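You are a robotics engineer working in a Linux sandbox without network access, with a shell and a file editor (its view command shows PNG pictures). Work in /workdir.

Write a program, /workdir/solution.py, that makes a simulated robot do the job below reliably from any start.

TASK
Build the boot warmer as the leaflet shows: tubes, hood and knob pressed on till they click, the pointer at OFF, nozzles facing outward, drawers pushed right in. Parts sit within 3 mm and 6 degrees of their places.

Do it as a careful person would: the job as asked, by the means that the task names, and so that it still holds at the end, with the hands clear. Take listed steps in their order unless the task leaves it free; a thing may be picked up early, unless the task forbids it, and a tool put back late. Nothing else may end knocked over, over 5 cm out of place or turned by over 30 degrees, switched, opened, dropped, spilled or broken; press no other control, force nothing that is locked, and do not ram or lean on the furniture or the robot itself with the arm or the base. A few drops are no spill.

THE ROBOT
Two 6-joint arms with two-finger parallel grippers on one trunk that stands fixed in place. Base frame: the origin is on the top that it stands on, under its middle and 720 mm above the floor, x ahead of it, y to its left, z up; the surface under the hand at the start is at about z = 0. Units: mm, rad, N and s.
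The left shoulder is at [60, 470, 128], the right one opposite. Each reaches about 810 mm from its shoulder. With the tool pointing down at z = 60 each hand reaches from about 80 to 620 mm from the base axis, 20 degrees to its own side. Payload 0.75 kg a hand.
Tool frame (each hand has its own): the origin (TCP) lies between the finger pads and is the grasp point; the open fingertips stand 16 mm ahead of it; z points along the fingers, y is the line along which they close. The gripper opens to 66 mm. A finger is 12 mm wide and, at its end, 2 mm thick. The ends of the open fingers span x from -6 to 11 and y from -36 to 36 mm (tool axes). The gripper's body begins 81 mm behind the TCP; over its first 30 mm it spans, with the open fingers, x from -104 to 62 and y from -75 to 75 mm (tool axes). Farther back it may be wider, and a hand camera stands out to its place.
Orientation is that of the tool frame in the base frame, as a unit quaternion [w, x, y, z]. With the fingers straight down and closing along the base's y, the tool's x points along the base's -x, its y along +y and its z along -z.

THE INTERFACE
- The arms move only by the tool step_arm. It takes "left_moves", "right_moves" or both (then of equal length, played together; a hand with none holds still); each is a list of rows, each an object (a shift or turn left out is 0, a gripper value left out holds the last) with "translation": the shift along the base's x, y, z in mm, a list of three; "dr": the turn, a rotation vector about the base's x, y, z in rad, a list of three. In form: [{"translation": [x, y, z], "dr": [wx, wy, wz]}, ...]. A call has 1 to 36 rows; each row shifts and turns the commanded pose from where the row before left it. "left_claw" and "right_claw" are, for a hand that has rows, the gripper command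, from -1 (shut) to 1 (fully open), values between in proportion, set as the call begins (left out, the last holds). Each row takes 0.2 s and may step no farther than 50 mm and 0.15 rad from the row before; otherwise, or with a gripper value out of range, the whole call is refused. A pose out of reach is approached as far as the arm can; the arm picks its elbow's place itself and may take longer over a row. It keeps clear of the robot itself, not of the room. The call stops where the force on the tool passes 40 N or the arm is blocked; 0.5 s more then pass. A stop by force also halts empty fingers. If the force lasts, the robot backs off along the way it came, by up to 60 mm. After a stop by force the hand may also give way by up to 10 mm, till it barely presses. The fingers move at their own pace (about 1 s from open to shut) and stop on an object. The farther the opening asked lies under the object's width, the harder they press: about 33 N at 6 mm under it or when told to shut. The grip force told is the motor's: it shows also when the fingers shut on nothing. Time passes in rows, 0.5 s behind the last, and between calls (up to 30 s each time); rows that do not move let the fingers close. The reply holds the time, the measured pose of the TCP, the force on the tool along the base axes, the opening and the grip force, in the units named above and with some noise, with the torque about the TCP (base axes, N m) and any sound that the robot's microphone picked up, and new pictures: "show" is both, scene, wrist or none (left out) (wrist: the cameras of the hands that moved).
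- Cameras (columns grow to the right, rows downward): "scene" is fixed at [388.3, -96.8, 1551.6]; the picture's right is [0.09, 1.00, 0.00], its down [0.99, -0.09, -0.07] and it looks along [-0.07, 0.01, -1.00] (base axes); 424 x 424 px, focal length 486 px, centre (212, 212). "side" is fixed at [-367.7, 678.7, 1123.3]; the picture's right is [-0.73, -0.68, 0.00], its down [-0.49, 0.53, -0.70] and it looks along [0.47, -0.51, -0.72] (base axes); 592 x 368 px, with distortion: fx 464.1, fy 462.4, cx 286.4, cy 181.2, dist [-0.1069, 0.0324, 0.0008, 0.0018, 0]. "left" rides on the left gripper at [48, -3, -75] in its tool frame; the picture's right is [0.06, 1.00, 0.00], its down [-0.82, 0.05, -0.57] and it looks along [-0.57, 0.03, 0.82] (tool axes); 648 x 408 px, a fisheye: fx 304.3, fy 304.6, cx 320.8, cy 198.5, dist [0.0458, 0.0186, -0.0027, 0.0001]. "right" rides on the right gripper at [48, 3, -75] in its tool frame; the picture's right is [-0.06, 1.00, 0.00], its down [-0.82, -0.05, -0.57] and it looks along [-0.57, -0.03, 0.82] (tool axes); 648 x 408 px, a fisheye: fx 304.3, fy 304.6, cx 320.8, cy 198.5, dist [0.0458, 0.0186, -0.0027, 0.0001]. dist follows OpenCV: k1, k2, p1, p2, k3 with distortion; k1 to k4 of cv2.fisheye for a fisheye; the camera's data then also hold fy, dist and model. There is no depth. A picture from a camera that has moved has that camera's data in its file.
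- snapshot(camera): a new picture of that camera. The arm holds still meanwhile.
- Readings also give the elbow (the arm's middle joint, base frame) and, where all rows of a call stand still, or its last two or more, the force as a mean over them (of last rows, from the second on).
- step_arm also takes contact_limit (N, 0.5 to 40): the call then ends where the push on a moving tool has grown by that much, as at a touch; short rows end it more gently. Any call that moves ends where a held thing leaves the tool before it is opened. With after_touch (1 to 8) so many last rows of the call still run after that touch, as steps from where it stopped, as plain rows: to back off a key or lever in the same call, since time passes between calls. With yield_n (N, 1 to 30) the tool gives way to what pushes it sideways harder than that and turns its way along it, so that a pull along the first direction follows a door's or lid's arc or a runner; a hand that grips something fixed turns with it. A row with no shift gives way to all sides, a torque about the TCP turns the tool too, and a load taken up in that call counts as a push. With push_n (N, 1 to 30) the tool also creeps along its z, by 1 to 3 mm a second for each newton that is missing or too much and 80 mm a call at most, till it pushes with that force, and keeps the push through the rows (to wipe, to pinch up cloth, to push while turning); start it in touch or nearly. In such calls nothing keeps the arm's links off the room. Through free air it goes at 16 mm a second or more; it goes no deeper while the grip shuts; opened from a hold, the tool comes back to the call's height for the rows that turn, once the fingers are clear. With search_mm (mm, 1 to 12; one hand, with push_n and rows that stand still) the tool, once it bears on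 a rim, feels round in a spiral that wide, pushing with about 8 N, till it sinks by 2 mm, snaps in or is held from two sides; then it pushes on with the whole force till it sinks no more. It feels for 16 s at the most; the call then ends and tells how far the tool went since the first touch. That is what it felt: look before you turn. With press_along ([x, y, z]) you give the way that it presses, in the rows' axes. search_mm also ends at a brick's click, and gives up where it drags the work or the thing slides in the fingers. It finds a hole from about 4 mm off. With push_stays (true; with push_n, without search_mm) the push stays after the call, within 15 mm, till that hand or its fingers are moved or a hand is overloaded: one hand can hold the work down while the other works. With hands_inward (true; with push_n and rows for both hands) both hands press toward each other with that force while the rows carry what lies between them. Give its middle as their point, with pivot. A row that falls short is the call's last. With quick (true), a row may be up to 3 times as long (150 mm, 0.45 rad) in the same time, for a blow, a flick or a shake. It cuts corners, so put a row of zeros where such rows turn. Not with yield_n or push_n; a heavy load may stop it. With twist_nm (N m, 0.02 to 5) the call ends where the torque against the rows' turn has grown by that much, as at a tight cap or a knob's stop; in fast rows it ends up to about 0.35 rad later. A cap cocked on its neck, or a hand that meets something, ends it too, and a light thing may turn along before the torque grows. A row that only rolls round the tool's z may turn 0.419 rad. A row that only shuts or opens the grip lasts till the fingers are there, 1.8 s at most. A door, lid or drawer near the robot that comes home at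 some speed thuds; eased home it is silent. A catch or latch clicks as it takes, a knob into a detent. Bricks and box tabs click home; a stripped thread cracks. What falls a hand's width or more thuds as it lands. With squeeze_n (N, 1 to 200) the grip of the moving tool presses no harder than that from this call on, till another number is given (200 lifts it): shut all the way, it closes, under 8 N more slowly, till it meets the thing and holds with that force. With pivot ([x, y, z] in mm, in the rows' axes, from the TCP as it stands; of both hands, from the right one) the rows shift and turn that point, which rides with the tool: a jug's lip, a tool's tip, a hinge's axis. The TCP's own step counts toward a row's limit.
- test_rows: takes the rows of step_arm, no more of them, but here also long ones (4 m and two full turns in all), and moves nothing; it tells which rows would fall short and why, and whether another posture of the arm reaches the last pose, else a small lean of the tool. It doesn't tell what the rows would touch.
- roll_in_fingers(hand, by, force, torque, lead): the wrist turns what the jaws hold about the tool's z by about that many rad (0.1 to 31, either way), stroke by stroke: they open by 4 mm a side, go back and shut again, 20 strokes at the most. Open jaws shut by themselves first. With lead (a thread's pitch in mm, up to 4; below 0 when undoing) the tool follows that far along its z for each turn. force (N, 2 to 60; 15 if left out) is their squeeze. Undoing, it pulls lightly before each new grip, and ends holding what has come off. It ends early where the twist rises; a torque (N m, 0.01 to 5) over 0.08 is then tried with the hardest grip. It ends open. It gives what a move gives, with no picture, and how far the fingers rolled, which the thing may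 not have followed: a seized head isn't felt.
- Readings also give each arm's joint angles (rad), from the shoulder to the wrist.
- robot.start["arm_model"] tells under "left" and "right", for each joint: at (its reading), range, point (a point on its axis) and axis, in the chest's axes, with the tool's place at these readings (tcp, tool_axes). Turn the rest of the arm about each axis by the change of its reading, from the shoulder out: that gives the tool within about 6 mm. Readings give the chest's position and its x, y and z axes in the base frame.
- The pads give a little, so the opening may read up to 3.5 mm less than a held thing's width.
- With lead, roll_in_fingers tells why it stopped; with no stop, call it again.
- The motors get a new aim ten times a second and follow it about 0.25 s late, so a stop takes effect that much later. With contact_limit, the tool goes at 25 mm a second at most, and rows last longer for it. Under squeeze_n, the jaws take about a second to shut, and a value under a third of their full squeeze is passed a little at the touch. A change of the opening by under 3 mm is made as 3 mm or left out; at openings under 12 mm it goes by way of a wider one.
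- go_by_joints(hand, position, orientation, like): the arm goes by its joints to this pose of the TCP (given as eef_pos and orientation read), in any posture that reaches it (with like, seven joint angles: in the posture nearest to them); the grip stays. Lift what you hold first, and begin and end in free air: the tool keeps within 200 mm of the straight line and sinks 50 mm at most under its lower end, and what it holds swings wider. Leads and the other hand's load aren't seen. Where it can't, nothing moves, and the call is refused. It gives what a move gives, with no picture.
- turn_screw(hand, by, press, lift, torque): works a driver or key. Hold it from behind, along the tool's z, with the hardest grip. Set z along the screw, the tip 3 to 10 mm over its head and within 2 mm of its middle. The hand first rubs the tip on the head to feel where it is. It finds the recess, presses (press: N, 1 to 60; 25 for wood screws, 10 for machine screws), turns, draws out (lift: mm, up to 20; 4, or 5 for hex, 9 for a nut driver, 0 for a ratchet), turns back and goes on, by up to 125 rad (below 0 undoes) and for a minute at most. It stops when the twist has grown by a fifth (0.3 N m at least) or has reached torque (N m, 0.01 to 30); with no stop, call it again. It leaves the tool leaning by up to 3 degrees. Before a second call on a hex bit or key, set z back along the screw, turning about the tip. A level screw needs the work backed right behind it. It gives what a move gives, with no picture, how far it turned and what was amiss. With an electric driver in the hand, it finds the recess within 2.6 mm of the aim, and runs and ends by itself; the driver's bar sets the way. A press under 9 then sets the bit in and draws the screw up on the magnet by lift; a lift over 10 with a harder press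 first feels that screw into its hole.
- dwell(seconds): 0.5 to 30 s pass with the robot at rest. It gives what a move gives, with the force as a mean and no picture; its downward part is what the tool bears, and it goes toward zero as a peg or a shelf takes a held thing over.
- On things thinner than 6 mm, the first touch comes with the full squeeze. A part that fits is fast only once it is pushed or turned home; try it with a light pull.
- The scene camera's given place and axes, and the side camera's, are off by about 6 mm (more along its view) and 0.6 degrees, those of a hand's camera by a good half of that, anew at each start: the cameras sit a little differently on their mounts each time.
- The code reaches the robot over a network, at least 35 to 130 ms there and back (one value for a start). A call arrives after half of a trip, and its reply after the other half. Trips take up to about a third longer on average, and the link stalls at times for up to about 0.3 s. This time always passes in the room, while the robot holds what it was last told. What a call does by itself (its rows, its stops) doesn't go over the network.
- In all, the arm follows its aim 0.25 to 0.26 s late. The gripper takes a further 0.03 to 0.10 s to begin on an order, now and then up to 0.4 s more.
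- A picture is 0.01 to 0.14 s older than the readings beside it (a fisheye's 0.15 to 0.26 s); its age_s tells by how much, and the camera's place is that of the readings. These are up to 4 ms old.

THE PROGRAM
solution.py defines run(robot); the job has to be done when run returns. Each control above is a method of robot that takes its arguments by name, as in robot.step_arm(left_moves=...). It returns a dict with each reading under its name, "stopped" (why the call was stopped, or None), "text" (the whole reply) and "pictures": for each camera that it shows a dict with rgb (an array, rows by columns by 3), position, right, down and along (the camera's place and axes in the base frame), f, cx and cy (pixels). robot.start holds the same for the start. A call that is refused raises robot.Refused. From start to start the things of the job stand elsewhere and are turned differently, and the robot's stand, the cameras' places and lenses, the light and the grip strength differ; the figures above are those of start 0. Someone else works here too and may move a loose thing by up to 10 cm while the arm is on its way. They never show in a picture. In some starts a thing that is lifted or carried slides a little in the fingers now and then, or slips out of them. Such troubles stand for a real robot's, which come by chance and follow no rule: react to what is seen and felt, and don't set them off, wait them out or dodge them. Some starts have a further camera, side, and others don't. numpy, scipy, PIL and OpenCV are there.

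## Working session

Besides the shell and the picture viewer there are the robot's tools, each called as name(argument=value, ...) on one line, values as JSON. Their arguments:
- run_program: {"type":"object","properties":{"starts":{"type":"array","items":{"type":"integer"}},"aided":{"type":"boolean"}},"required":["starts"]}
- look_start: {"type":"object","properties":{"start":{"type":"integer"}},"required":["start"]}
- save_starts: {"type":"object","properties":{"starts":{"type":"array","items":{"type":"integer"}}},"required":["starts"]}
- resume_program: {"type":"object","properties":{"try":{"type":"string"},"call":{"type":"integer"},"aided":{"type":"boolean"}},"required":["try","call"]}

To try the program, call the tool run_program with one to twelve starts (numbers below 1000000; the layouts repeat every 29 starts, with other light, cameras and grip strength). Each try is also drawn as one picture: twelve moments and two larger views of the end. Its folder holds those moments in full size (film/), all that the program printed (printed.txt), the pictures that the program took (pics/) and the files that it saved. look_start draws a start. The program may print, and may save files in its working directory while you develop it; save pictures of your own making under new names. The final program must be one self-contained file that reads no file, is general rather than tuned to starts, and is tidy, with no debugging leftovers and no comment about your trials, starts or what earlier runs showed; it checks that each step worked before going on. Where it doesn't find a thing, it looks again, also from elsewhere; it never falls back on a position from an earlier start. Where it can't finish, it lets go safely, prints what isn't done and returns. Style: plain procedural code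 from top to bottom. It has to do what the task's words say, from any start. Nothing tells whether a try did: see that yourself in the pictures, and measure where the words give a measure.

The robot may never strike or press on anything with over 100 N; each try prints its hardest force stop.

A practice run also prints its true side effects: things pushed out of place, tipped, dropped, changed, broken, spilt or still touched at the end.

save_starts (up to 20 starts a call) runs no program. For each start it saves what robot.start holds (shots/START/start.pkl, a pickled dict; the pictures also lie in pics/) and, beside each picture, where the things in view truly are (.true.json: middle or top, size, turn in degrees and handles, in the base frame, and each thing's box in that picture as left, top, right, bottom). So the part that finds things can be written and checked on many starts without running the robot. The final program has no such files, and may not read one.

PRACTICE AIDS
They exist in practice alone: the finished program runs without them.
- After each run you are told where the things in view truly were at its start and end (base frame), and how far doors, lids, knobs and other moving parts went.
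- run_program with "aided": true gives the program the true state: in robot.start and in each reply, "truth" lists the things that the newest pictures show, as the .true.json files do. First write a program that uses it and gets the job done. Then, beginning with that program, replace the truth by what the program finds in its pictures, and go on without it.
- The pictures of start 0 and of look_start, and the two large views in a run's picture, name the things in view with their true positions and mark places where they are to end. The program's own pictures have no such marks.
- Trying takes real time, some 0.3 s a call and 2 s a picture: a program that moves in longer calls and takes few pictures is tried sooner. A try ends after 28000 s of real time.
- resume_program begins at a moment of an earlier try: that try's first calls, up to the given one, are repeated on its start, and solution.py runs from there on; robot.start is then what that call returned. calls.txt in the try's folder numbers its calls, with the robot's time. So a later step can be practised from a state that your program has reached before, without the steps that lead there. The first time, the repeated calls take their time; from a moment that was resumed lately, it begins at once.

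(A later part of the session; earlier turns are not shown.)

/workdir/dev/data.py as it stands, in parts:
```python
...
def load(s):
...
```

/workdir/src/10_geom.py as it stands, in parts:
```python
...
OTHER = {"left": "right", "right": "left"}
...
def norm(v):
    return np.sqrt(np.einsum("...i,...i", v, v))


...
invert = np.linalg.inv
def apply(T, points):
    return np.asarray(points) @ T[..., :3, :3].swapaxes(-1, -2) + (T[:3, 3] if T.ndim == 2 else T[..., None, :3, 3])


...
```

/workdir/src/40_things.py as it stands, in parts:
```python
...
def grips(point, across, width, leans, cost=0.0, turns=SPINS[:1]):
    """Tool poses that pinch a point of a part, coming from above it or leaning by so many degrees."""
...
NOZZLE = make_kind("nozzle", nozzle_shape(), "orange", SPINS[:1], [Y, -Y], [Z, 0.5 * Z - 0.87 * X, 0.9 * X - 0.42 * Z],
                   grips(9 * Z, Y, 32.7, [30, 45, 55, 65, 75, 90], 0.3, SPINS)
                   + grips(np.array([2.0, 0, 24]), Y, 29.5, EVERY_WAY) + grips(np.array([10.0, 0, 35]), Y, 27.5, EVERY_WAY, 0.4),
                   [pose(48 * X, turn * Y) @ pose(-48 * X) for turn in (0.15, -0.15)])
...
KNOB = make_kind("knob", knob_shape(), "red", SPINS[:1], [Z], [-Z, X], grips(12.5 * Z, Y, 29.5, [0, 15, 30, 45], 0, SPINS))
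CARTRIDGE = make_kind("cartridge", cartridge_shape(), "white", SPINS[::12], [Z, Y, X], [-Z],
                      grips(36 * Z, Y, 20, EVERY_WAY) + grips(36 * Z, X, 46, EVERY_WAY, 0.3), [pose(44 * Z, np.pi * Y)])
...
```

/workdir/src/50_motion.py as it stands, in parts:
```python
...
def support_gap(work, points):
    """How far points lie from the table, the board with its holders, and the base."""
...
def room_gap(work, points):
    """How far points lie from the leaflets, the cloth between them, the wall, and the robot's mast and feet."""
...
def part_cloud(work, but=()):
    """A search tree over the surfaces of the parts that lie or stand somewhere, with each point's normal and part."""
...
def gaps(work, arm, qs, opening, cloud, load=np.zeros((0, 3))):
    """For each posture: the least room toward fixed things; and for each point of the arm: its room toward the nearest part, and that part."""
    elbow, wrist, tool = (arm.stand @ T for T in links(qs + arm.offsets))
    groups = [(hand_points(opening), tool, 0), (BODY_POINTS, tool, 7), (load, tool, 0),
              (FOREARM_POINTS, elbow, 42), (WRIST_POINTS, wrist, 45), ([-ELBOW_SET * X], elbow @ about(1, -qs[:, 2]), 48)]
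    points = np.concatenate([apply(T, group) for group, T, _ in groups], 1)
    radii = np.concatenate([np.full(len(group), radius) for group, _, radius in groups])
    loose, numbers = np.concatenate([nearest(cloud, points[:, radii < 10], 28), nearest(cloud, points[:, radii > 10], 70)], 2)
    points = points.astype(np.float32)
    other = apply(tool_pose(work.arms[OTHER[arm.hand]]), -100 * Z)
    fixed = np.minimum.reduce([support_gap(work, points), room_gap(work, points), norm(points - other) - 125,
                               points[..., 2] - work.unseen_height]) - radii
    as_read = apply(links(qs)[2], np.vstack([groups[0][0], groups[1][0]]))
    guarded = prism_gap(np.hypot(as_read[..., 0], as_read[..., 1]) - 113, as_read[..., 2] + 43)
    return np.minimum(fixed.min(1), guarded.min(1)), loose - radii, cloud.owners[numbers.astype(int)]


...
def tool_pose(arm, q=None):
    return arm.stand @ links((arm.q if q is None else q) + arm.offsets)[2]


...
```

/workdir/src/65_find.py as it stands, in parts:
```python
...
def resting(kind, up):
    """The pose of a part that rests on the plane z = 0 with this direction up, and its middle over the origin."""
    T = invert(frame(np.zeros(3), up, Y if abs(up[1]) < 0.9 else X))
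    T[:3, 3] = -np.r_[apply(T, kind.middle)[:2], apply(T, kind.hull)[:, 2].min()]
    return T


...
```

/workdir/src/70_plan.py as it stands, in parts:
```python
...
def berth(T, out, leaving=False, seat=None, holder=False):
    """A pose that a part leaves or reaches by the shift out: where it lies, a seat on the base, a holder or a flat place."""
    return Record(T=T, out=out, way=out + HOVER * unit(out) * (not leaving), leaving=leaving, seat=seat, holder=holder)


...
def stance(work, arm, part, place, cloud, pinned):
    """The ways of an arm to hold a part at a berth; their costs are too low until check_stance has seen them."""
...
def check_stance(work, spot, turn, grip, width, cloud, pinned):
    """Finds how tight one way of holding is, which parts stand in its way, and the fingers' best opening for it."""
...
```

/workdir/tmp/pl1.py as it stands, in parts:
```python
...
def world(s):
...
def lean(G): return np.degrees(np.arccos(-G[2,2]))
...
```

```bash
cd /workdir; export OMP_NUM_THREADS=1 OPENBLAS_NUM_THREADS=1; python3 - <<'EOF'
import pickle,numpy as np
s=pickle.load(open('shots/0/start.pkl','rb'))
for j in s['arm_model']['left']['joints'] if 'joints' in s['arm_model']['left'] else s['arm_model']['left'].items(): print(j)
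EOF
cat > tmp/pl2.py <<'EOF'
__name__='x'; exec(open('/workdir/tmp/pl1.py').read())
def full(work,arm,part,place):
    cloud=part_cloud(work,[part]); sp=stance(work,arm,part,place,cloud,())
    for t,g in np.argwhere(sp.cost<np.inf): check_stance(work,sp,t,g,part.kind.widths[g],cloud,())
    return sp
def table(part,*sps):
    for g,G in enumerate(part.kind.grips):
        if any(sp.plain[:,g].min()<9 for sp in sps):
            H=invert(G); print(g,apply(G,[2.5,0,6]).round(),G[:3,2].round(2),'x',G[:3,0].round(1),'c%.1f'%part.kind.costs[g],*['| %.1f %.1f %s'%(sp.plain[:,g].min(),sp.cost[:,g].min(),sp.qs[0,sp.cost[:,g].argmin(),g].round(1)) for sp in sps])
def seated(work,upto):
    for st in work.steps[:upto]:
        for x in st:
            c=[p for p in work.parts if p.kind is x.kind and not p.seat]
            p=min(c,key=lambda p:norm(p.T[:3,3]-x.T[:3,3])); p.T=x.T; p.seat=x; x.part=p
def goal(x): return berth(x.T,x.out,seat=x)
EOF
python3 - <<'EOF'
exec(open('/workdir/tmp/pl2.py').read())
work=world(3); seated(work,3); p=[p for p in work.parts if p.kind is KNOB][0]; arm=work.arms['right']
a=full(work,arm,p,berth(p.T,LIFT,True)); b=full(work,arm,p,goal(work.steps[3][0]))
print(p.T)
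for g,G in enumerate(KNOB.grips):
    if g%8 in (0,2,3): print(g,'%.1f'%KNOB.costs[g],G[:3,0].round(1),'%.1f %.1f | %.1f %.1f'%(a.plain[0,g],a.cost[0,g],b.plain[0,g],b.cost[0,g]),a.qs[0,0,g].round(1),b.qs[0,0,g].round(1)) if g<100 else 0
EOF
```

```text
('at', [1.0842, 0.61348, 0.0, 0.45605, -0.00017, 2.08968, 1.07792])
('range', [[-3.05433, 3.05433], [-1.81514, 1.22173], [0.0, 0.0], [0.03491, 3.10669], [-3.05433, 3.05433], [-1.8326, 2.19911], [-3.05433, 3.05433]])
('point', [[60.0, 470.0, -48.0], [60.0, 470.0, 0.0], [60.0, 470.0, 0.0], [163.5, 274.3, 211.0], [245.6, 119.3, 307.2], [286.6, 41.8, 355.2], [285.7, 43.4, 250.5]])
('axis', [[0.0, 0.0, -1.0], [0.8839, 0.4677, 0.0], [0.0, 0.0, 0.0], [0.8839, 0.4677, 0.0], [-0.4101, 0.7751, -0.4806], [0.8839, 0.4677, 0.0001], [0.0082, -0.0156, 0.9998]])
('slides', [False, False, False, False, False, False, False])
('tcp', [285.0, 44.9, 155.5])
('tool_axes', [[-1.0, 0.0054, 0.0075], [0.0055, 0.9999, 0.0156], [-0.0074, 0.0156, -0.9999]])
[[  -0.2    -0.98    0.   -178.96]
 [   0.98   -0.2     0.05 -312.31]
 [  -0.04    0.01    1.     -0.36]
 [   0.      0.      0.      1.  ]]
0 0.0 [-1.  0.  0.] 0.1 0.9 | 0.0 inf [ 0.9 -0.3  2.7 -0.   0.8 -0.8] [ 1.1  0.6  1.2  0.   1.4 -0.5]
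2 0.0 [-1.   0.   0.3] 0.0 0.5 | inf inf [ 1.1 -0.1  2.5 -0.2  1.  -0.5] [ 1.1  0.8  0.8 -0.1  1.8 -0.5]
3 0.0 [ 1.   0.  -0.3] 0.0 0.6 | inf inf [ 1.1 -0.1  2.6 -0.2  1.   2.6] [ 1.1  0.8  0.8 -0.1  1.8  2.7]
8 0.0 [-1.  -0.3  0. ] 0.1 0.9 | 0.0 inf [ 0.9 -0.3  2.7 -0.   0.8 -1.1] [ 1.1  0.6  1.2  0.   1.4 -0.8]
10 0.0 [-0.9 -0.2  0.3] 0.0 0.6 | inf inf [ 1.2 -0.2  2.6 -0.3  1.  -0.7] [ 1.1  0.7  0.9 -0.2  1.7 -0.7]
11 0.0 [ 0.9  0.2 -0.3] 0.0 1.0 | inf inf [ 1.2 -0.2  2.6 -0.3  1.   2.4] [ 1.1  0.7  0.9 -0.2  1.7  2.4]
16 0.0 [-0.9 -0.5  0. ] 0.1 0.6 | 0.0 inf [ 0.9 -0.3  2.7 -0.   0.8 -1.3] [ 1.1  0.6  1.2  0.   1.4 -1. ]
18 0.0 [-0.8 -0.5  0.3] 0.1 0.7 | 1.3 inf [ 1.2 -0.2  2.6 -0.3  0.9 -0.9] [ 1.2  0.7  1.  -0.2  1.6 -0.9]
19 0.0 [ 0.8  0.5 -0.3] 0.1 inf | 1.1 inf [ 1.2 -0.2  2.6 -0.3  0.9  2.3] [ 1.2  0.7  1.  -0.2  1.6  2.2]
24 0.0 [-0.7 -0.7  0. ] 0.1 0.7 | 0.0 inf [ 0.9 -0.3  2.7 -0.   0.8 -1.6] [ 1.1  0.6  1.2  0.   1.4 -1.3]
26 0.0 [-0.7 -0.7  0.3] 0.1 1.1 | 0.3 inf [ 1.2 -0.2  2.7 -0.4  0.9 -1.1] [ 1.2  0.6  1.1 -0.2  1.5 -1.2]
27 0.0 [ 0.7  0.7 -0.3] 0.1 inf | 0.2 inf [ 1.2 -0.3  2.7 -0.4  0.9  2. ] [ 1.2  0.6  1.1 -0.2  1.5  2. ]
32 0.0 [-0.5 -0.9  0. ] 0.1 0.7 | 0.0 2.3 [ 0.9 -0.3  2.7 -0.   0.8 -1.8] [ 1.1  0.6  1.2  0.   1.4 -1.5]
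34 0.0 [-0.5 -0.8  0.3] 0.3 inf | 0.0 0.8 [ 1.2 -0.3  2.7 -0.4  0.8 -1.3] [ 1.2  0.6  1.2 -0.3  1.4 -1.4]
35 0.0 [ 0.5  0.8 -0.3] 0.2 inf | 0.0 0.9 [ 1.2 -0.3  2.7 -0.4  0.8  1.8] [ 1.2  0.6  1.2 -0.3  1.4  1.7]
40 0.0 [-0.3 -1.   0. ] 0.1 0.7 | 0.0 0.2 [ 0.9 -0.3  2.7 -0.   0.8 -2.1] [ 1.1  0.6  1.2  0.   1.4 -1.8]
42 0.0 [-0.2 -0.9  0.3] 0.4 inf | 0.0 0.3 [ 1.2 -0.4  2.8 -0.4  0.8 -1.6] [ 1.2  0.5  1.3 -0.3  1.3 -1.6]
43 0.0 [ 0.2  0.9 -0.3] inf inf | 0.0 0.3 [0. 0. 0. 0. 0. 0.] [ 1.2  0.5  1.3 -0.3  1.3  1.5]
48 0.0 [-0. -1.  0.] 0.1 0.7 | 0.0 0.2 [ 0.9 -0.3  2.7 -0.   0.8 -2.4] [ 1.1  0.6  1.2  0.   1.4 -2.1]
50 0.0 [-0.  -1.   0.3] 0.6 inf | 0.0 0.3 [ 1.2 -0.4  2.8 -0.4  0.7 -1.9] [ 1.2  0.5  1.3 -0.3  1.2 -1.9]
51 0.0 [ 0.   1.  -0.3] inf inf | 0.0 0.3 [0. 0. 0. 0. 0. 0.] [ 1.2  0.5  1.3 -0.3  1.2  1.2]
56 0.0 [ 0.3 -1.   0. ] inf inf | 0.0 0.2 [0. 0. 0. 0. 0. 0.] [ 1.1  0.6  1.2  0.   1.4 -2.3]
58 0.0 [ 0.2 -0.9  0.3] inf inf | 0.0 0.3 [0. 0. 0. 0. 0. 0.] [ 1.2  0.4  1.4 -0.2  1.1 -2.2]
59 0.0 [-0.2  0.9 -0.3] 0.6 inf | 0.0 0.3 [ 1.1 -0.5  2.8 -0.3  0.6  0.9] [ 1.2  0.4  1.4 -0.2  1.1  1. ]
64 0.0 [ 0.5 -0.9  0. ] inf inf | 0.0 1.7 [0. 0. 0. 0. 0. 0.] [ 1.1  0.6  1.2  0.   1.4 -2.6]
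66 0.0 [ 0.5 -0.8  0.3] inf inf | 0.0 0.9 [0. 0. 0. 0. 0. 0.] [ 1.1  0.4  1.5 -0.2  1.1 -2.5]
67 0.0 [-0.5  0.8 -0.3] 0.7 inf | 0.0 1.0 [ 1.  -0.5  2.8 -0.2  0.6  0.4] [ 1.1  0.4  1.4 -0.2  1.1  0.7]
72 0.0 [ 0.7 -0.7  0. ] inf inf | 0.6 inf [0. 0. 0. 0. 0. 0.] [ 1.1  0.6  1.2  0.   1.4 -2.8]
74 0.0 [ 0.7 -0.7  0.3] inf inf | 0.3 inf [0. 0. 0. 0. 0. 0.] [ 1.1  0.4  1.5 -0.1  1.  -2.8]
75 0.0 [-0.7  0.7 -0.3] 0.8 inf | 0.0 inf [ 0.9 -0.5  2.8 -0.   0.6 -0.1] [ 1.1  0.4  1.5 -0.1  1.   0.4]
80 0.0 [ 0.9 -0.5  0. ] inf inf | inf inf [0. 0. 0. 0. 0. 0.] [ 1.1  0.6  1.2  0.   1.4 -3.1]
82 0.0 [ 0.8 -0.5  0.3] inf inf | inf inf [0. 0. 0. 0. 0. 0.] [ 1.1  0.4  1.5 -0.   1.  -3.1]
83 0.0 [-0.8  0.5 -0.3] 0.7 inf | 0.0 inf [ 0.8 -0.5  2.8  0.1  0.6 -0.5] [ 1.1  0.4  1.5 -0.   1.   0. ]
88 0.0 [ 1.  -0.3  0. ] 0.2 0.5 | 0.8 inf [ 0.9 -0.3  2.7 -0.   0.8  2.6] [1.1 0.6 1.2 0.  1.4 2.9]
90 0.0 [ 0.9 -0.2  0.3] inf inf | 0.6 inf [0. 0. 0. 0. 0. 0.] [1.  0.4 1.5 0.1 1.  2.8]
91 0.0 [-0.9  0.2 -0.3] 0.6 inf | 0.0 inf [ 0.7 -0.4  2.8  0.2  0.7 -1. ] [ 1.1  0.4  1.5  0.1  1.  -0.3]
96 0.0 [ 1. -0.  0.] 0.1 0.5 | 0.1 inf [ 0.9 -0.3  2.7 -0.   0.8  2.3] [1.1 0.6 1.2 0.  1.4 2.6]
98 0.0 [ 1.  -0.   0.3] 0.5 inf | 0.0 inf [ 0.6 -0.4  2.8  0.3  0.7  1.8] [1.  0.4 1.5 0.2 1.  2.5]
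99 0.0 [-1.   0.  -0.3] inf inf | 0.0 inf [0. 0. 0. 0. 0. 0.] [ 1.   0.4  1.5  0.2  1.1 -0.6]
```

```bash
cd /workdir; export OMP_NUM_THREADS=1 OPENBLAS_NUM_THREADS=1; python3 - <<'EOF'
p='/workdir/src/50_motion.py'; s=open(p).read()
s=s.replace('''    other = apply(tool_pose(work.arms[OTHER[arm.hand]]), -100 * Z)
    fixed = np.minimum.reduce([support_gap(work, points), room_gap(work, points), norm(points - other) - 125,
                               points[..., 2] - work.unseen_height]) - radii
''','''    fixed = np.minimum.reduce([support_gap(work, points), room_gap(work, points), points[..., 2] - work.unseen_height]) - radii
''')
open(p,'w').write(s)
EOF
(timeout 550 python3 tmp/pl1.py 0 1 2 3 4 5 6 7 8 9 10 11 12 13 > tmp/o1.txt 2>&1 &); timeout 550 python3 tmp/pl1.py 14 15 16 17 18 19 20 21 22 23 24 25 26; sleep 10; cat tmp/o1.txt
```

```text
14 28/36s Dl:1.3/15 Nr>f:6.8/75 Dr:0.2/15 Cl:0.5/15 Cr:1.4/30 Hl:0.7/15 Kr:0.8/15 Ll:0.4/0 Lr:1.1/55 Sr:0.6/45 Sl:0.6/45 Nr:0.0/15 Nl:1.0/60 Nr>f:14.0/75 Nr>f:14.2/75 Nr>f:14.0/65 Nr>f:14.0/65 Nr>f:13.9/65 Nl>f:14.0/75 Nl>f:13.9/65 Nl>f:13.9/65 Nl>f:13.9/65 Nl>f:14.1/65
15 39/45s Dl:0.6/15 Dr>f:5.9/0 Nr>f:6.8/90 Dr:0.2/15!R1 Cl:0.5/15 Cr:1.4/30 Hl:0.4/15 Kr:0.8/15!R2 Ll:0.8/45 Lr:1.1/65 Sl:0.7/55 Sr:1.3/75!R1 Nl:0.0/0 Nr:2.7/65 Nl>f:14.2/65 Nl>f:14.1/65 Nl>f:14.0/65!R2 Nl>f:14.0/65!R2 Nl>f:14.1/65 Nl>f:13.9/65 Nl>f:14.0/65 Nl>f:14.0/65(6s) Nl>f:14.0/65!R2 Nl>f:14.1/65!R2
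16 3/6s Dl:0.2/15 Dr:0.2/15 Cr:0.5/15 Hl:0.5/30 Kr:0.9/15 Lr:0.4/0 Ll:0.7/55 Sl:0.6/45 Sr:1.2/75 Nl:0.0/15 Nr:2.7/65 Nr:2.8/75 !!NOWAY N [array([158, 172,  21])]
17 8/15s Dl:0.5/15 Nr>f:6.9/90 Dr:0.2/15 Cl:0.6/30 Cr:1.1/30 Hl:3.3/30 Kr:1.1/0 Ll:0.4/0!R1 Lr:0.4/15 Sl:0.9/55 Sr:1.3/65 Nl:0.0/0 Nr:2.7/65 !!NOWAY N [array([140, 281,  21]), array([ 110, -303,   26])]
18 4/12s Dr:0.1/15 Dl:0.2/15 Cr:0.3/0 !!NOWAY C [array([  9, 450,  10])] Hl>f:2.3/0 Hr:0.3/30 Kr:0.7/0 Ll:0.4/30 Lr:0.9/65 Sr:1.1/65 Sl:1.7/75 Nl:0.1/15 Nl:0.9/60 !!NOWAY N [array([  12, -287,   29]), array([  65, -340,   23])]
19 68/75s Dr:0.1/15 Dl:0.1/15 Cr:0.5/15 Cl:1.4/30 !!NOWAY H [array([-142,  396,   21])] Kr:0.6/0 Lr:0.4/0 Ll:0.4/15 Sr:1.0/65 Sl:1.3/75 Nr:0.0/0 Nl:2.9/65 Nl>f:14.6/75(6s) Nl>f:13.9/65(6s) Nl>f:13.9/65(5s) Nl>f:14.2/65(8s) Nl>f:13.9/65(6s) Nl>f:13.9/65(6s) Nl>f:13.9/65(8s) Nr>f:14.0/65(7s) Nr>f:13.9/65!R2(5s) Nr>f:14.0/65!R2(5s)
20 9/14s Dl:1.4/15 Cr>f:2.5/0 Nr>f:6.8/65 Dr:0.2/15 Cr:0.5/15 Cl:1.6/30 Hl:0.8/30 Kr:0.8/0 Lr:0.9/65 Ll:1.3/75 Sl:0.6/45 Sr:1.1/75 Nl:0.0/15 Nl:3.4/65 !!NOWAY N [array([ 85, 320,  24]), array([ 154, -242,   20])]
21 7/10s Dl>f:2.5/0 Dl:0.2/15 Dr>f:5.9/0 Dr>f:10.3/0 Nr>f:6.9/90 Dr:0.9/30!R1 Cl:0.5/0 Cr:1.1/30 Hl:0.5/0 !!NOWAY K [array([-152, -335,   13])] Ll:0.7/55 Lr:1.3/75 Sl:0.7/45 Nl:0.0/0 Nr:0.0/0 Nl:0.4/15 Nr:2.7/65!R1!R2
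22 8/13s Dr:0.2/15 Cl>f:2.6/0 Dl:0.2/15 Cr:0.5/15 Cl:1.4/30 Hl:0.8/30 Kr:0.4/0 Lr:0.4/0 Nl>h:2.5/15 Ll:1.9/75 Sr:1.1/65 Sl:6.2/90 Nr:0.0/0 Nl:0.0/15 !!NOWAY N [array([173, 154,  21]), array([ 134, -245,   20])]
23 10/15s Dl:0.2/15 Dr:1.2/15 Cr:0.5/15 Cl:1.4/30 Hl:0.8/30 Kr:0.5/0 Ll:0.9/45 !!NOWAY L [array([ 158, -385,   17])] Sl:1.0/45 Sr:1.6/90 Nr:0.0/0!R1 Nl:0.0/15 Nr:6.9/65(7s) !!NOWAY N [array([168, 274,  20])]
24 12/16s Dr:0.2/15 Dl:0.2/15 Cr:0.5/15 Cl:1.4/30 Hl:0.9/45 Kr>f:3.3/30(8s) Kr:0.4/0 Lr:1.2/55 Sl:0.7/30 Sl:0.6/45 Nl:0.0/15 !!NOWAY N [array([ 96, 160,  26]), array([ 100, -162,   23]), array([ 138, -330,   20])]
25 7/13s Dl:0.3/15!R2 Dr>f:2.4/0 Dr:0.2/15!R1 Cl:0.5/15 Cr:1.4/30 Hl:0.5/15 Kr:0.7/15 Lr:1.3/75 Ll:2.0/90 Sl:0.1/0 Sr:1.1/65 Nr:0.0/15 Nl:6.1/75 !!NOWAY N [array([ 63, 265,  26]), array([ 147, -334,   21])]
26 4/10s Dl:0.2/15 Dr:0.2/15 Cr:0.5/15 !!NOWAY C [array([-39, 463,  10])] Hl:0.5/30 Kr:0.4/0 Ll:0.4/15!R1 Lr:1.8/75 Sr:0.7/45 Sl:4.6/75 Nr:0.0/0 Nl:0.0/15 Nr:0.6/15 !!NOWAY N [array([139, 195,  22])]
0 5/12s Dr:0.2/15 Dl:0.2/15 Cl:0.6/15 !!NOWAY C [array([ -40, -446,   10])] Hl:0.5/30 Kr:0.5/0 Lr:0.4/0 Nl>h:2.5/15 Ll:1.2/55 Sl:0.6/45 Sr:1.1/75 Nr:0.0/0 Nl:0.0/15 Nr:3.0/65 !!NOWAY N [array([ 74, 248,  24])]
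1 20/25s Dl:0.1/15 Dr>f:10.2/0 Dr>f:10.3/0 Dr>f:10.5/0 Dr>f:5.9/0 Dr>f:10.2/0 Dr>f:5.9/0 Dr>f:10.4/0 Dr>f:10.4/15 Dr>f:10.4/15 Dr>f:10.4/15 Dr>f:10.4/15 Cr:0.6/15 Cl:0.8/15 Hl:0.4/15 Kr:2.3/30!R2 Ll:0.4/0 Lr:0.8/55 Sl:0.8/55 Sr:1.1/55 Nl:0.0/0 Nr:0.0/15 Nl:3.4/65 !!NOWAY N [array([ -46, -251,   29])]
2 7/10s Dr:0.1/15 Cl>f:2.6/0 Dl:0.3/15 Cr:0.5/15 Cl:2.9/30 Hl:0.8/30 Kr:0.6/0 Lr:1.4/75 Nl>h:2.5/15 Ll:1.8/75 Sl:0.5/45 Sr:0.8/55 Nr:0.0/0!R1 Nl:0.2/0 Nr:1.8/75 !!NOWAY N [array([164, 135,  21])]
3 6/9s Dl:0.2/15 Dr>f:6.5/0 Nr>h:3.0/45 Dr:0.3/15 Cr:0.7/15 Cl:1.4/30 Hl:0.9/30 Kr:0.9/0 Ll:0.4/15 Lr:1.3/65 Sr:0.1/0 Sl:1.4/75 Nr:0.0/0 Nl:0.0/15 Nl:2.6/60!R1 !!NOWAY N [array([ 157, -277,   18])]
4 4/11s Dr:0.2/15 Dl:0.2/15 Cr:0.7/15 !!NOWAY C [array([-177,  322,   10])] Hl:0.3/0 Kr:1.9/0 Ll:0.4/0 Lr:1.6/90 Sr:0.1/0 Sl:1.5/75 Nl:1.6/75 Nl:3.1/65 !!NOWAY N [array([ 138, -267,   21]), array([ 125, -140,   30])]
5 8/12s Dl:0.2/15 Dr>f:5.9/0 Nr>f:7.2/75 Dr:0.2/15 Cr:0.6/15 Cl>f:3.4/15 Cl:1.4/30 Hl:0.8/30 Kr:0.6/0 Ll:0.4/15 Lr:2.4/75 Sr:1.1/75 Sl:1.5/90 Nr:0.0/0 Nl:0.0/15 Nl:2.3/60 Nl:2.7/65
6 6/10s Dl:0.6/15 Nr>f:6.6/75 Dr:0.2/15 Cl:0.5/15 Cr:1.4/30 Hl:0.5/15 Kr:0.7/15 Ll:0.9/65 Lr:1.4/65 Sl:0.7/45 Sr:1.1/65 Nl:3.1/75 Nr:4.3/75 !!NOWAY N [array([155, 291,  20]), array([157, 160,  20])]
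7 12/17s Dl:0.8/15 Cr>f:2.5/0 Dr:0.1/15!R1 Cr:0.5/15 Cl:1.4/30 Hl:0.8/30 Lr>h:3.1/55 Kr:0.4/0 Lr:0.4/0 Ll:1.6/65 Sl:0.7/55 Nr:0.0/0 Nl:0.5/15 Nr>f:10.8/90 Nr:5.3/75 !!NOWAY N [array([ 89, 258,  24])]
8 4/8s Dr:0.1/15 Dl:0.2/15 Cr:0.5/15 !!NOWAY C [array([-91, 455,  10])] Hl:0.5/30 Kr:0.5/0 Ll:0.7/55 Lr:1.0/65 Sl:0.7/45 Sr:0.9/65 Nl:0.0/15 Nr:0.7/0 Nr:3.8/75 !!NOWAY N [array([101, 151,  27])]
9 3/6s Dl:0.1/15 Dr:0.2/15 Cr:0.6/15 Cl:1.4/30 Hl:0.8/30 Kr:1.0/0 Ll:0.4/15!R1 Lr:1.1/65 Sl:0.7/55 Sr:1.7/45 Nr:0.0/0 Nl:0.0/15 Nr:3.1/65 !!NOWAY N [array([155, 214,  20])]
10 6/10s Dr:0.2/15 Cl>f:2.5/0 Dl:0.5/15 Cr:0.5/15 Cl:1.4/30 Hl:1.7/45 Kr:0.7/15 Lr:1.2/65 Ll:3.2/65 Sl:0.9/55 Sr:1.1/75 Nl:0.0/15 Nr:0.8/0 Nr:1.6/60 !!NOWAY N [array([166, 249,  20])]
11 8/15s Dl:0.2/15 Dr:0.2/15 Cr:0.3/0 Cl>f:2.8/15 Cr:0.7/0 Hl>f:2.5/30 Hr:0.3/0 Kr:0.8/15 Lr:0.4/0 Ll:0.4/30 Sl:0.2/15 Sr:1.0/45 Nr:3.0/75 Nl:3.1/65 Nr:3.6/75 !!NOWAY N [array([154, 254,  19])]
12 39/45s Dr:0.2/15 Dl>f:10.4/0 Dl>f:10.3/0 Dl>f:10.5/0 Dl>f:5.9/0 Dl>f:10.3/0 Dl>f:10.2/0 Dl>f:5.9/0 Dl>f:10.2/0 Dl>f:10.3/0 Dl>f:10.2/0 Dl>f:10.3/0 Cr:0.5/15 Cl:1.4/30 Hl:0.8/30 Kr>f:3.3/30(5s) Kr:0.4/0 Ll:0.8/55 Nr>h:2.3/30 Lr:1.3/75 Sr:1.1/75 Sl:1.3/75 Nr:0.0/0 Nr:0.3/30 Nl:4.4/75 !!NOWAY N [array([ 98, 158,  24])]
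13 5/9s Dr>f:2.5/15 Dl:0.2/15 Cr>f:2.5/0 Dr:0.6/15 Cr:0.5/15 Cl:1.4/30 Hl:0.8/30 Kr:0.5/0 Ll:0.7/55 Lr:0.9/45 Sr:1.0/65 Sl:1.2/45 Nl:0.0/15 !!NOWAY N [array([101, 314,  23]), array([ 155, -286,   19]), array([159, -98,  17])]
```

```bash
cd /workdir; export OMP_NUM_THREADS=1 OPENBLAS_NUM_THREADS=1; python3 - <<'EOF'
exec(open('/workdir/tmp/pl2.py').read())
from collections import Counter
print(sorted(Counter((tuple(apply(G,[2.5,0,6]).round().astype(int).tolist()),round(lean(G)),) for G in NOZZLE.grips if apply(G,[2.5,0,6])[2]<10).items()))
print([ (round(lean(G)),round(np.degrees(np.arctan2(-G[1,2],-G[0,2])))) for G in NOZZLE.grips[::2] if apply(G,[2.5,0,6])[2]<10])
ups=[]
for s in range(27):
    for n,T in pickle.load(open(f'tmp/parts{s}.pkl','rb')):
        if n=='nozzle' and T[2,2]<.97: ups.append(T[2,:3]*[1,np.sign(T[2,1]),1])
print(np.array(sorted(ups,key=lambda u:u[1])).round(1).tolist())
print(resting(NOZZLE,Y))
print(Counter((tuple(apply(G,[2.5,0,6]).round().astype(int).tolist()),tuple(G[:3,1].round().astype(int).tolist())) for G in CARTRIDGE.grips))
EOF
```

```text
[(((0, 0, 9), 30), 18), (((0, 0, 9), 45), 23), (((0, 0, 9), 55), 27), (((0, 0, 9), 65), 31), (((0, 0, 9), 75), 39), (((0, 0, 9), 90), 48)]
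[(30, 0), (45, 0), (55, 0), (65, 0), (75, 0), (90, 0), (30, 15), (45, 15), (55, 15), (65, 15), (75, 15), (90, 15), (90, 30), (90, 45), (75, 60), (90, 60), (75, 75), (90, 75), (65, 90), (75, 90), (90, 90), (55, 105), (65, 105), (75, 105), (90, 105), (45, 120), (55, 120), (65, 120), (75, 120), (90, 120), (45, 135), (55, 135), (65, 135), (75, 135), (90, 135), (30, 150), (45, 150), (55, 150), (65, 150), (75, 150), (90, 150), (30, 165), (45, 165), (55, 165), (65, 165), (75, 165), (90, 165), (30, 180), (45, 180), (55, 180), (65, 180), (75, 180), (90, 180), (30, -165), (45, -165), (55, -165), (65, -165), (75, -165), (90, -165), (30, -150), (45, -150), (55, -150), (65, -150), (75, -150), (90, -150), (30, -135), (45, -135), (55, -135), (65, -135), (75, -135), (90, -135), (55, -120), (65, -120), (75, -120), (90, -120), (55, -105), (65, -105), (75, -105), (90, -105), (75, -90), (90, -90), (75, -75), (90, -75), (75, -60), (90, -60), (90, -45), (90, -30), (30, -15), (45, -15), (55, -15), (65, -15), (75, -15), (90, -15)]
[[-0.8, 0.0, 0.6], [-0.4, 0.2, 0.9], [-0.9, 0.2, 0.4], [-0.9, 0.2, 0.4], [-0.8, 0.3, 0.5], [-0.8, 0.3, 0.5], [-0.8, 0.4, 0.5], [-0.7, 0.5, 0.5], [-0.7, 0.5, 0.5], [0.6, 0.7, -0.4], [0.6, 0.7, -0.4], [0.6, 0.7, -0.4], [0.6, 0.7, -0.4], [0.6, 0.7, -0.4], [0.6, 0.7, -0.4], [0.6, 0.7, -0.4], [0.6, 0.7, -0.4], [0.6, 0.7, -0.4], [0.6, 0.7, -0.4], [0.5, 0.8, -0.4], [0.5, 0.8, -0.3], [0.5, 0.8, -0.3], [0.5, 0.8, -0.3], [0.4, 0.9, -0.4], [-0.5, 0.9, 0.2], [-0.5, 0.9, 0.1], [-0.4, 0.9, 0.1], [0.3, 0.9, -0.3], [0.3, 0.9, -0.3], [-0.4, 0.9, 0.1], [-0.3, 0.9, 0.2], [-0.4, 0.9, 0.1], [-0.0, 0.9, -0.3], [-0.3, 0.9, 0.0], [-0.3, 0.9, 0.1], [0.2, 0.9, -0.2], [0.2, 1.0, -0.2], [0.2, 1.0, -0.2], [-0.3, 1.0, 0.0], [-0.2, 1.0, -0.0], [0.1, 1.0, -0.2], [-0.1, 1.0, 0.0], [-0.1, 1.0, 0.0], [-0.1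, 1.0, 0.0], [-0.1, 1.0, 0.0], [-0.1, 1.0, 0.0], [-0.1, 1.0, 0.0], [-0.1, 1.0, 0.0], [-0.1, 1.0, 0.0], [-0.1, 1.0, -0.0], [-0.1, 1.0, -0.0], [-0.1, 1.0, 0.0], [-0.1, 1.0, 0.0], [-0.1, 1.0, -0.0], [-0.1, 1.0, 0.0], [-0.1, 1.0, -0.0], [-0.1, 1.0, 0.0], [-0.1, 1.0, 0.0], [-0.1, 1.0, -0.0], [-0.1, 1.0, -0.0], [-0.1, 1.0, 0.0], [-0.1, 1.0, 0.0], [-0.1, 1.0, 0.0], [-0.1, 1.0, -0.0], [-0.1, 1.0, -0.0], [-0.1, 1.0, -0.0], [-0.1, 1.0, -0.0], [-0.1, 1.0, -0.0]]
[[  0.     0.     1.   -21.81]
 [  1.     0.     0.   -15.49]
 [  0.     1.     0.    16.44]
 [  0.     0.     0.     1.  ]]
Counter({((0, 0, 36), (0, 1, 0)): 24, ((0, 0, 36), (0, -1, 0)): 24, ((0, 0, 36), (1, 0, 0)): 24, ((0, 0, 36), (-1, 0, 0)): 24})
```

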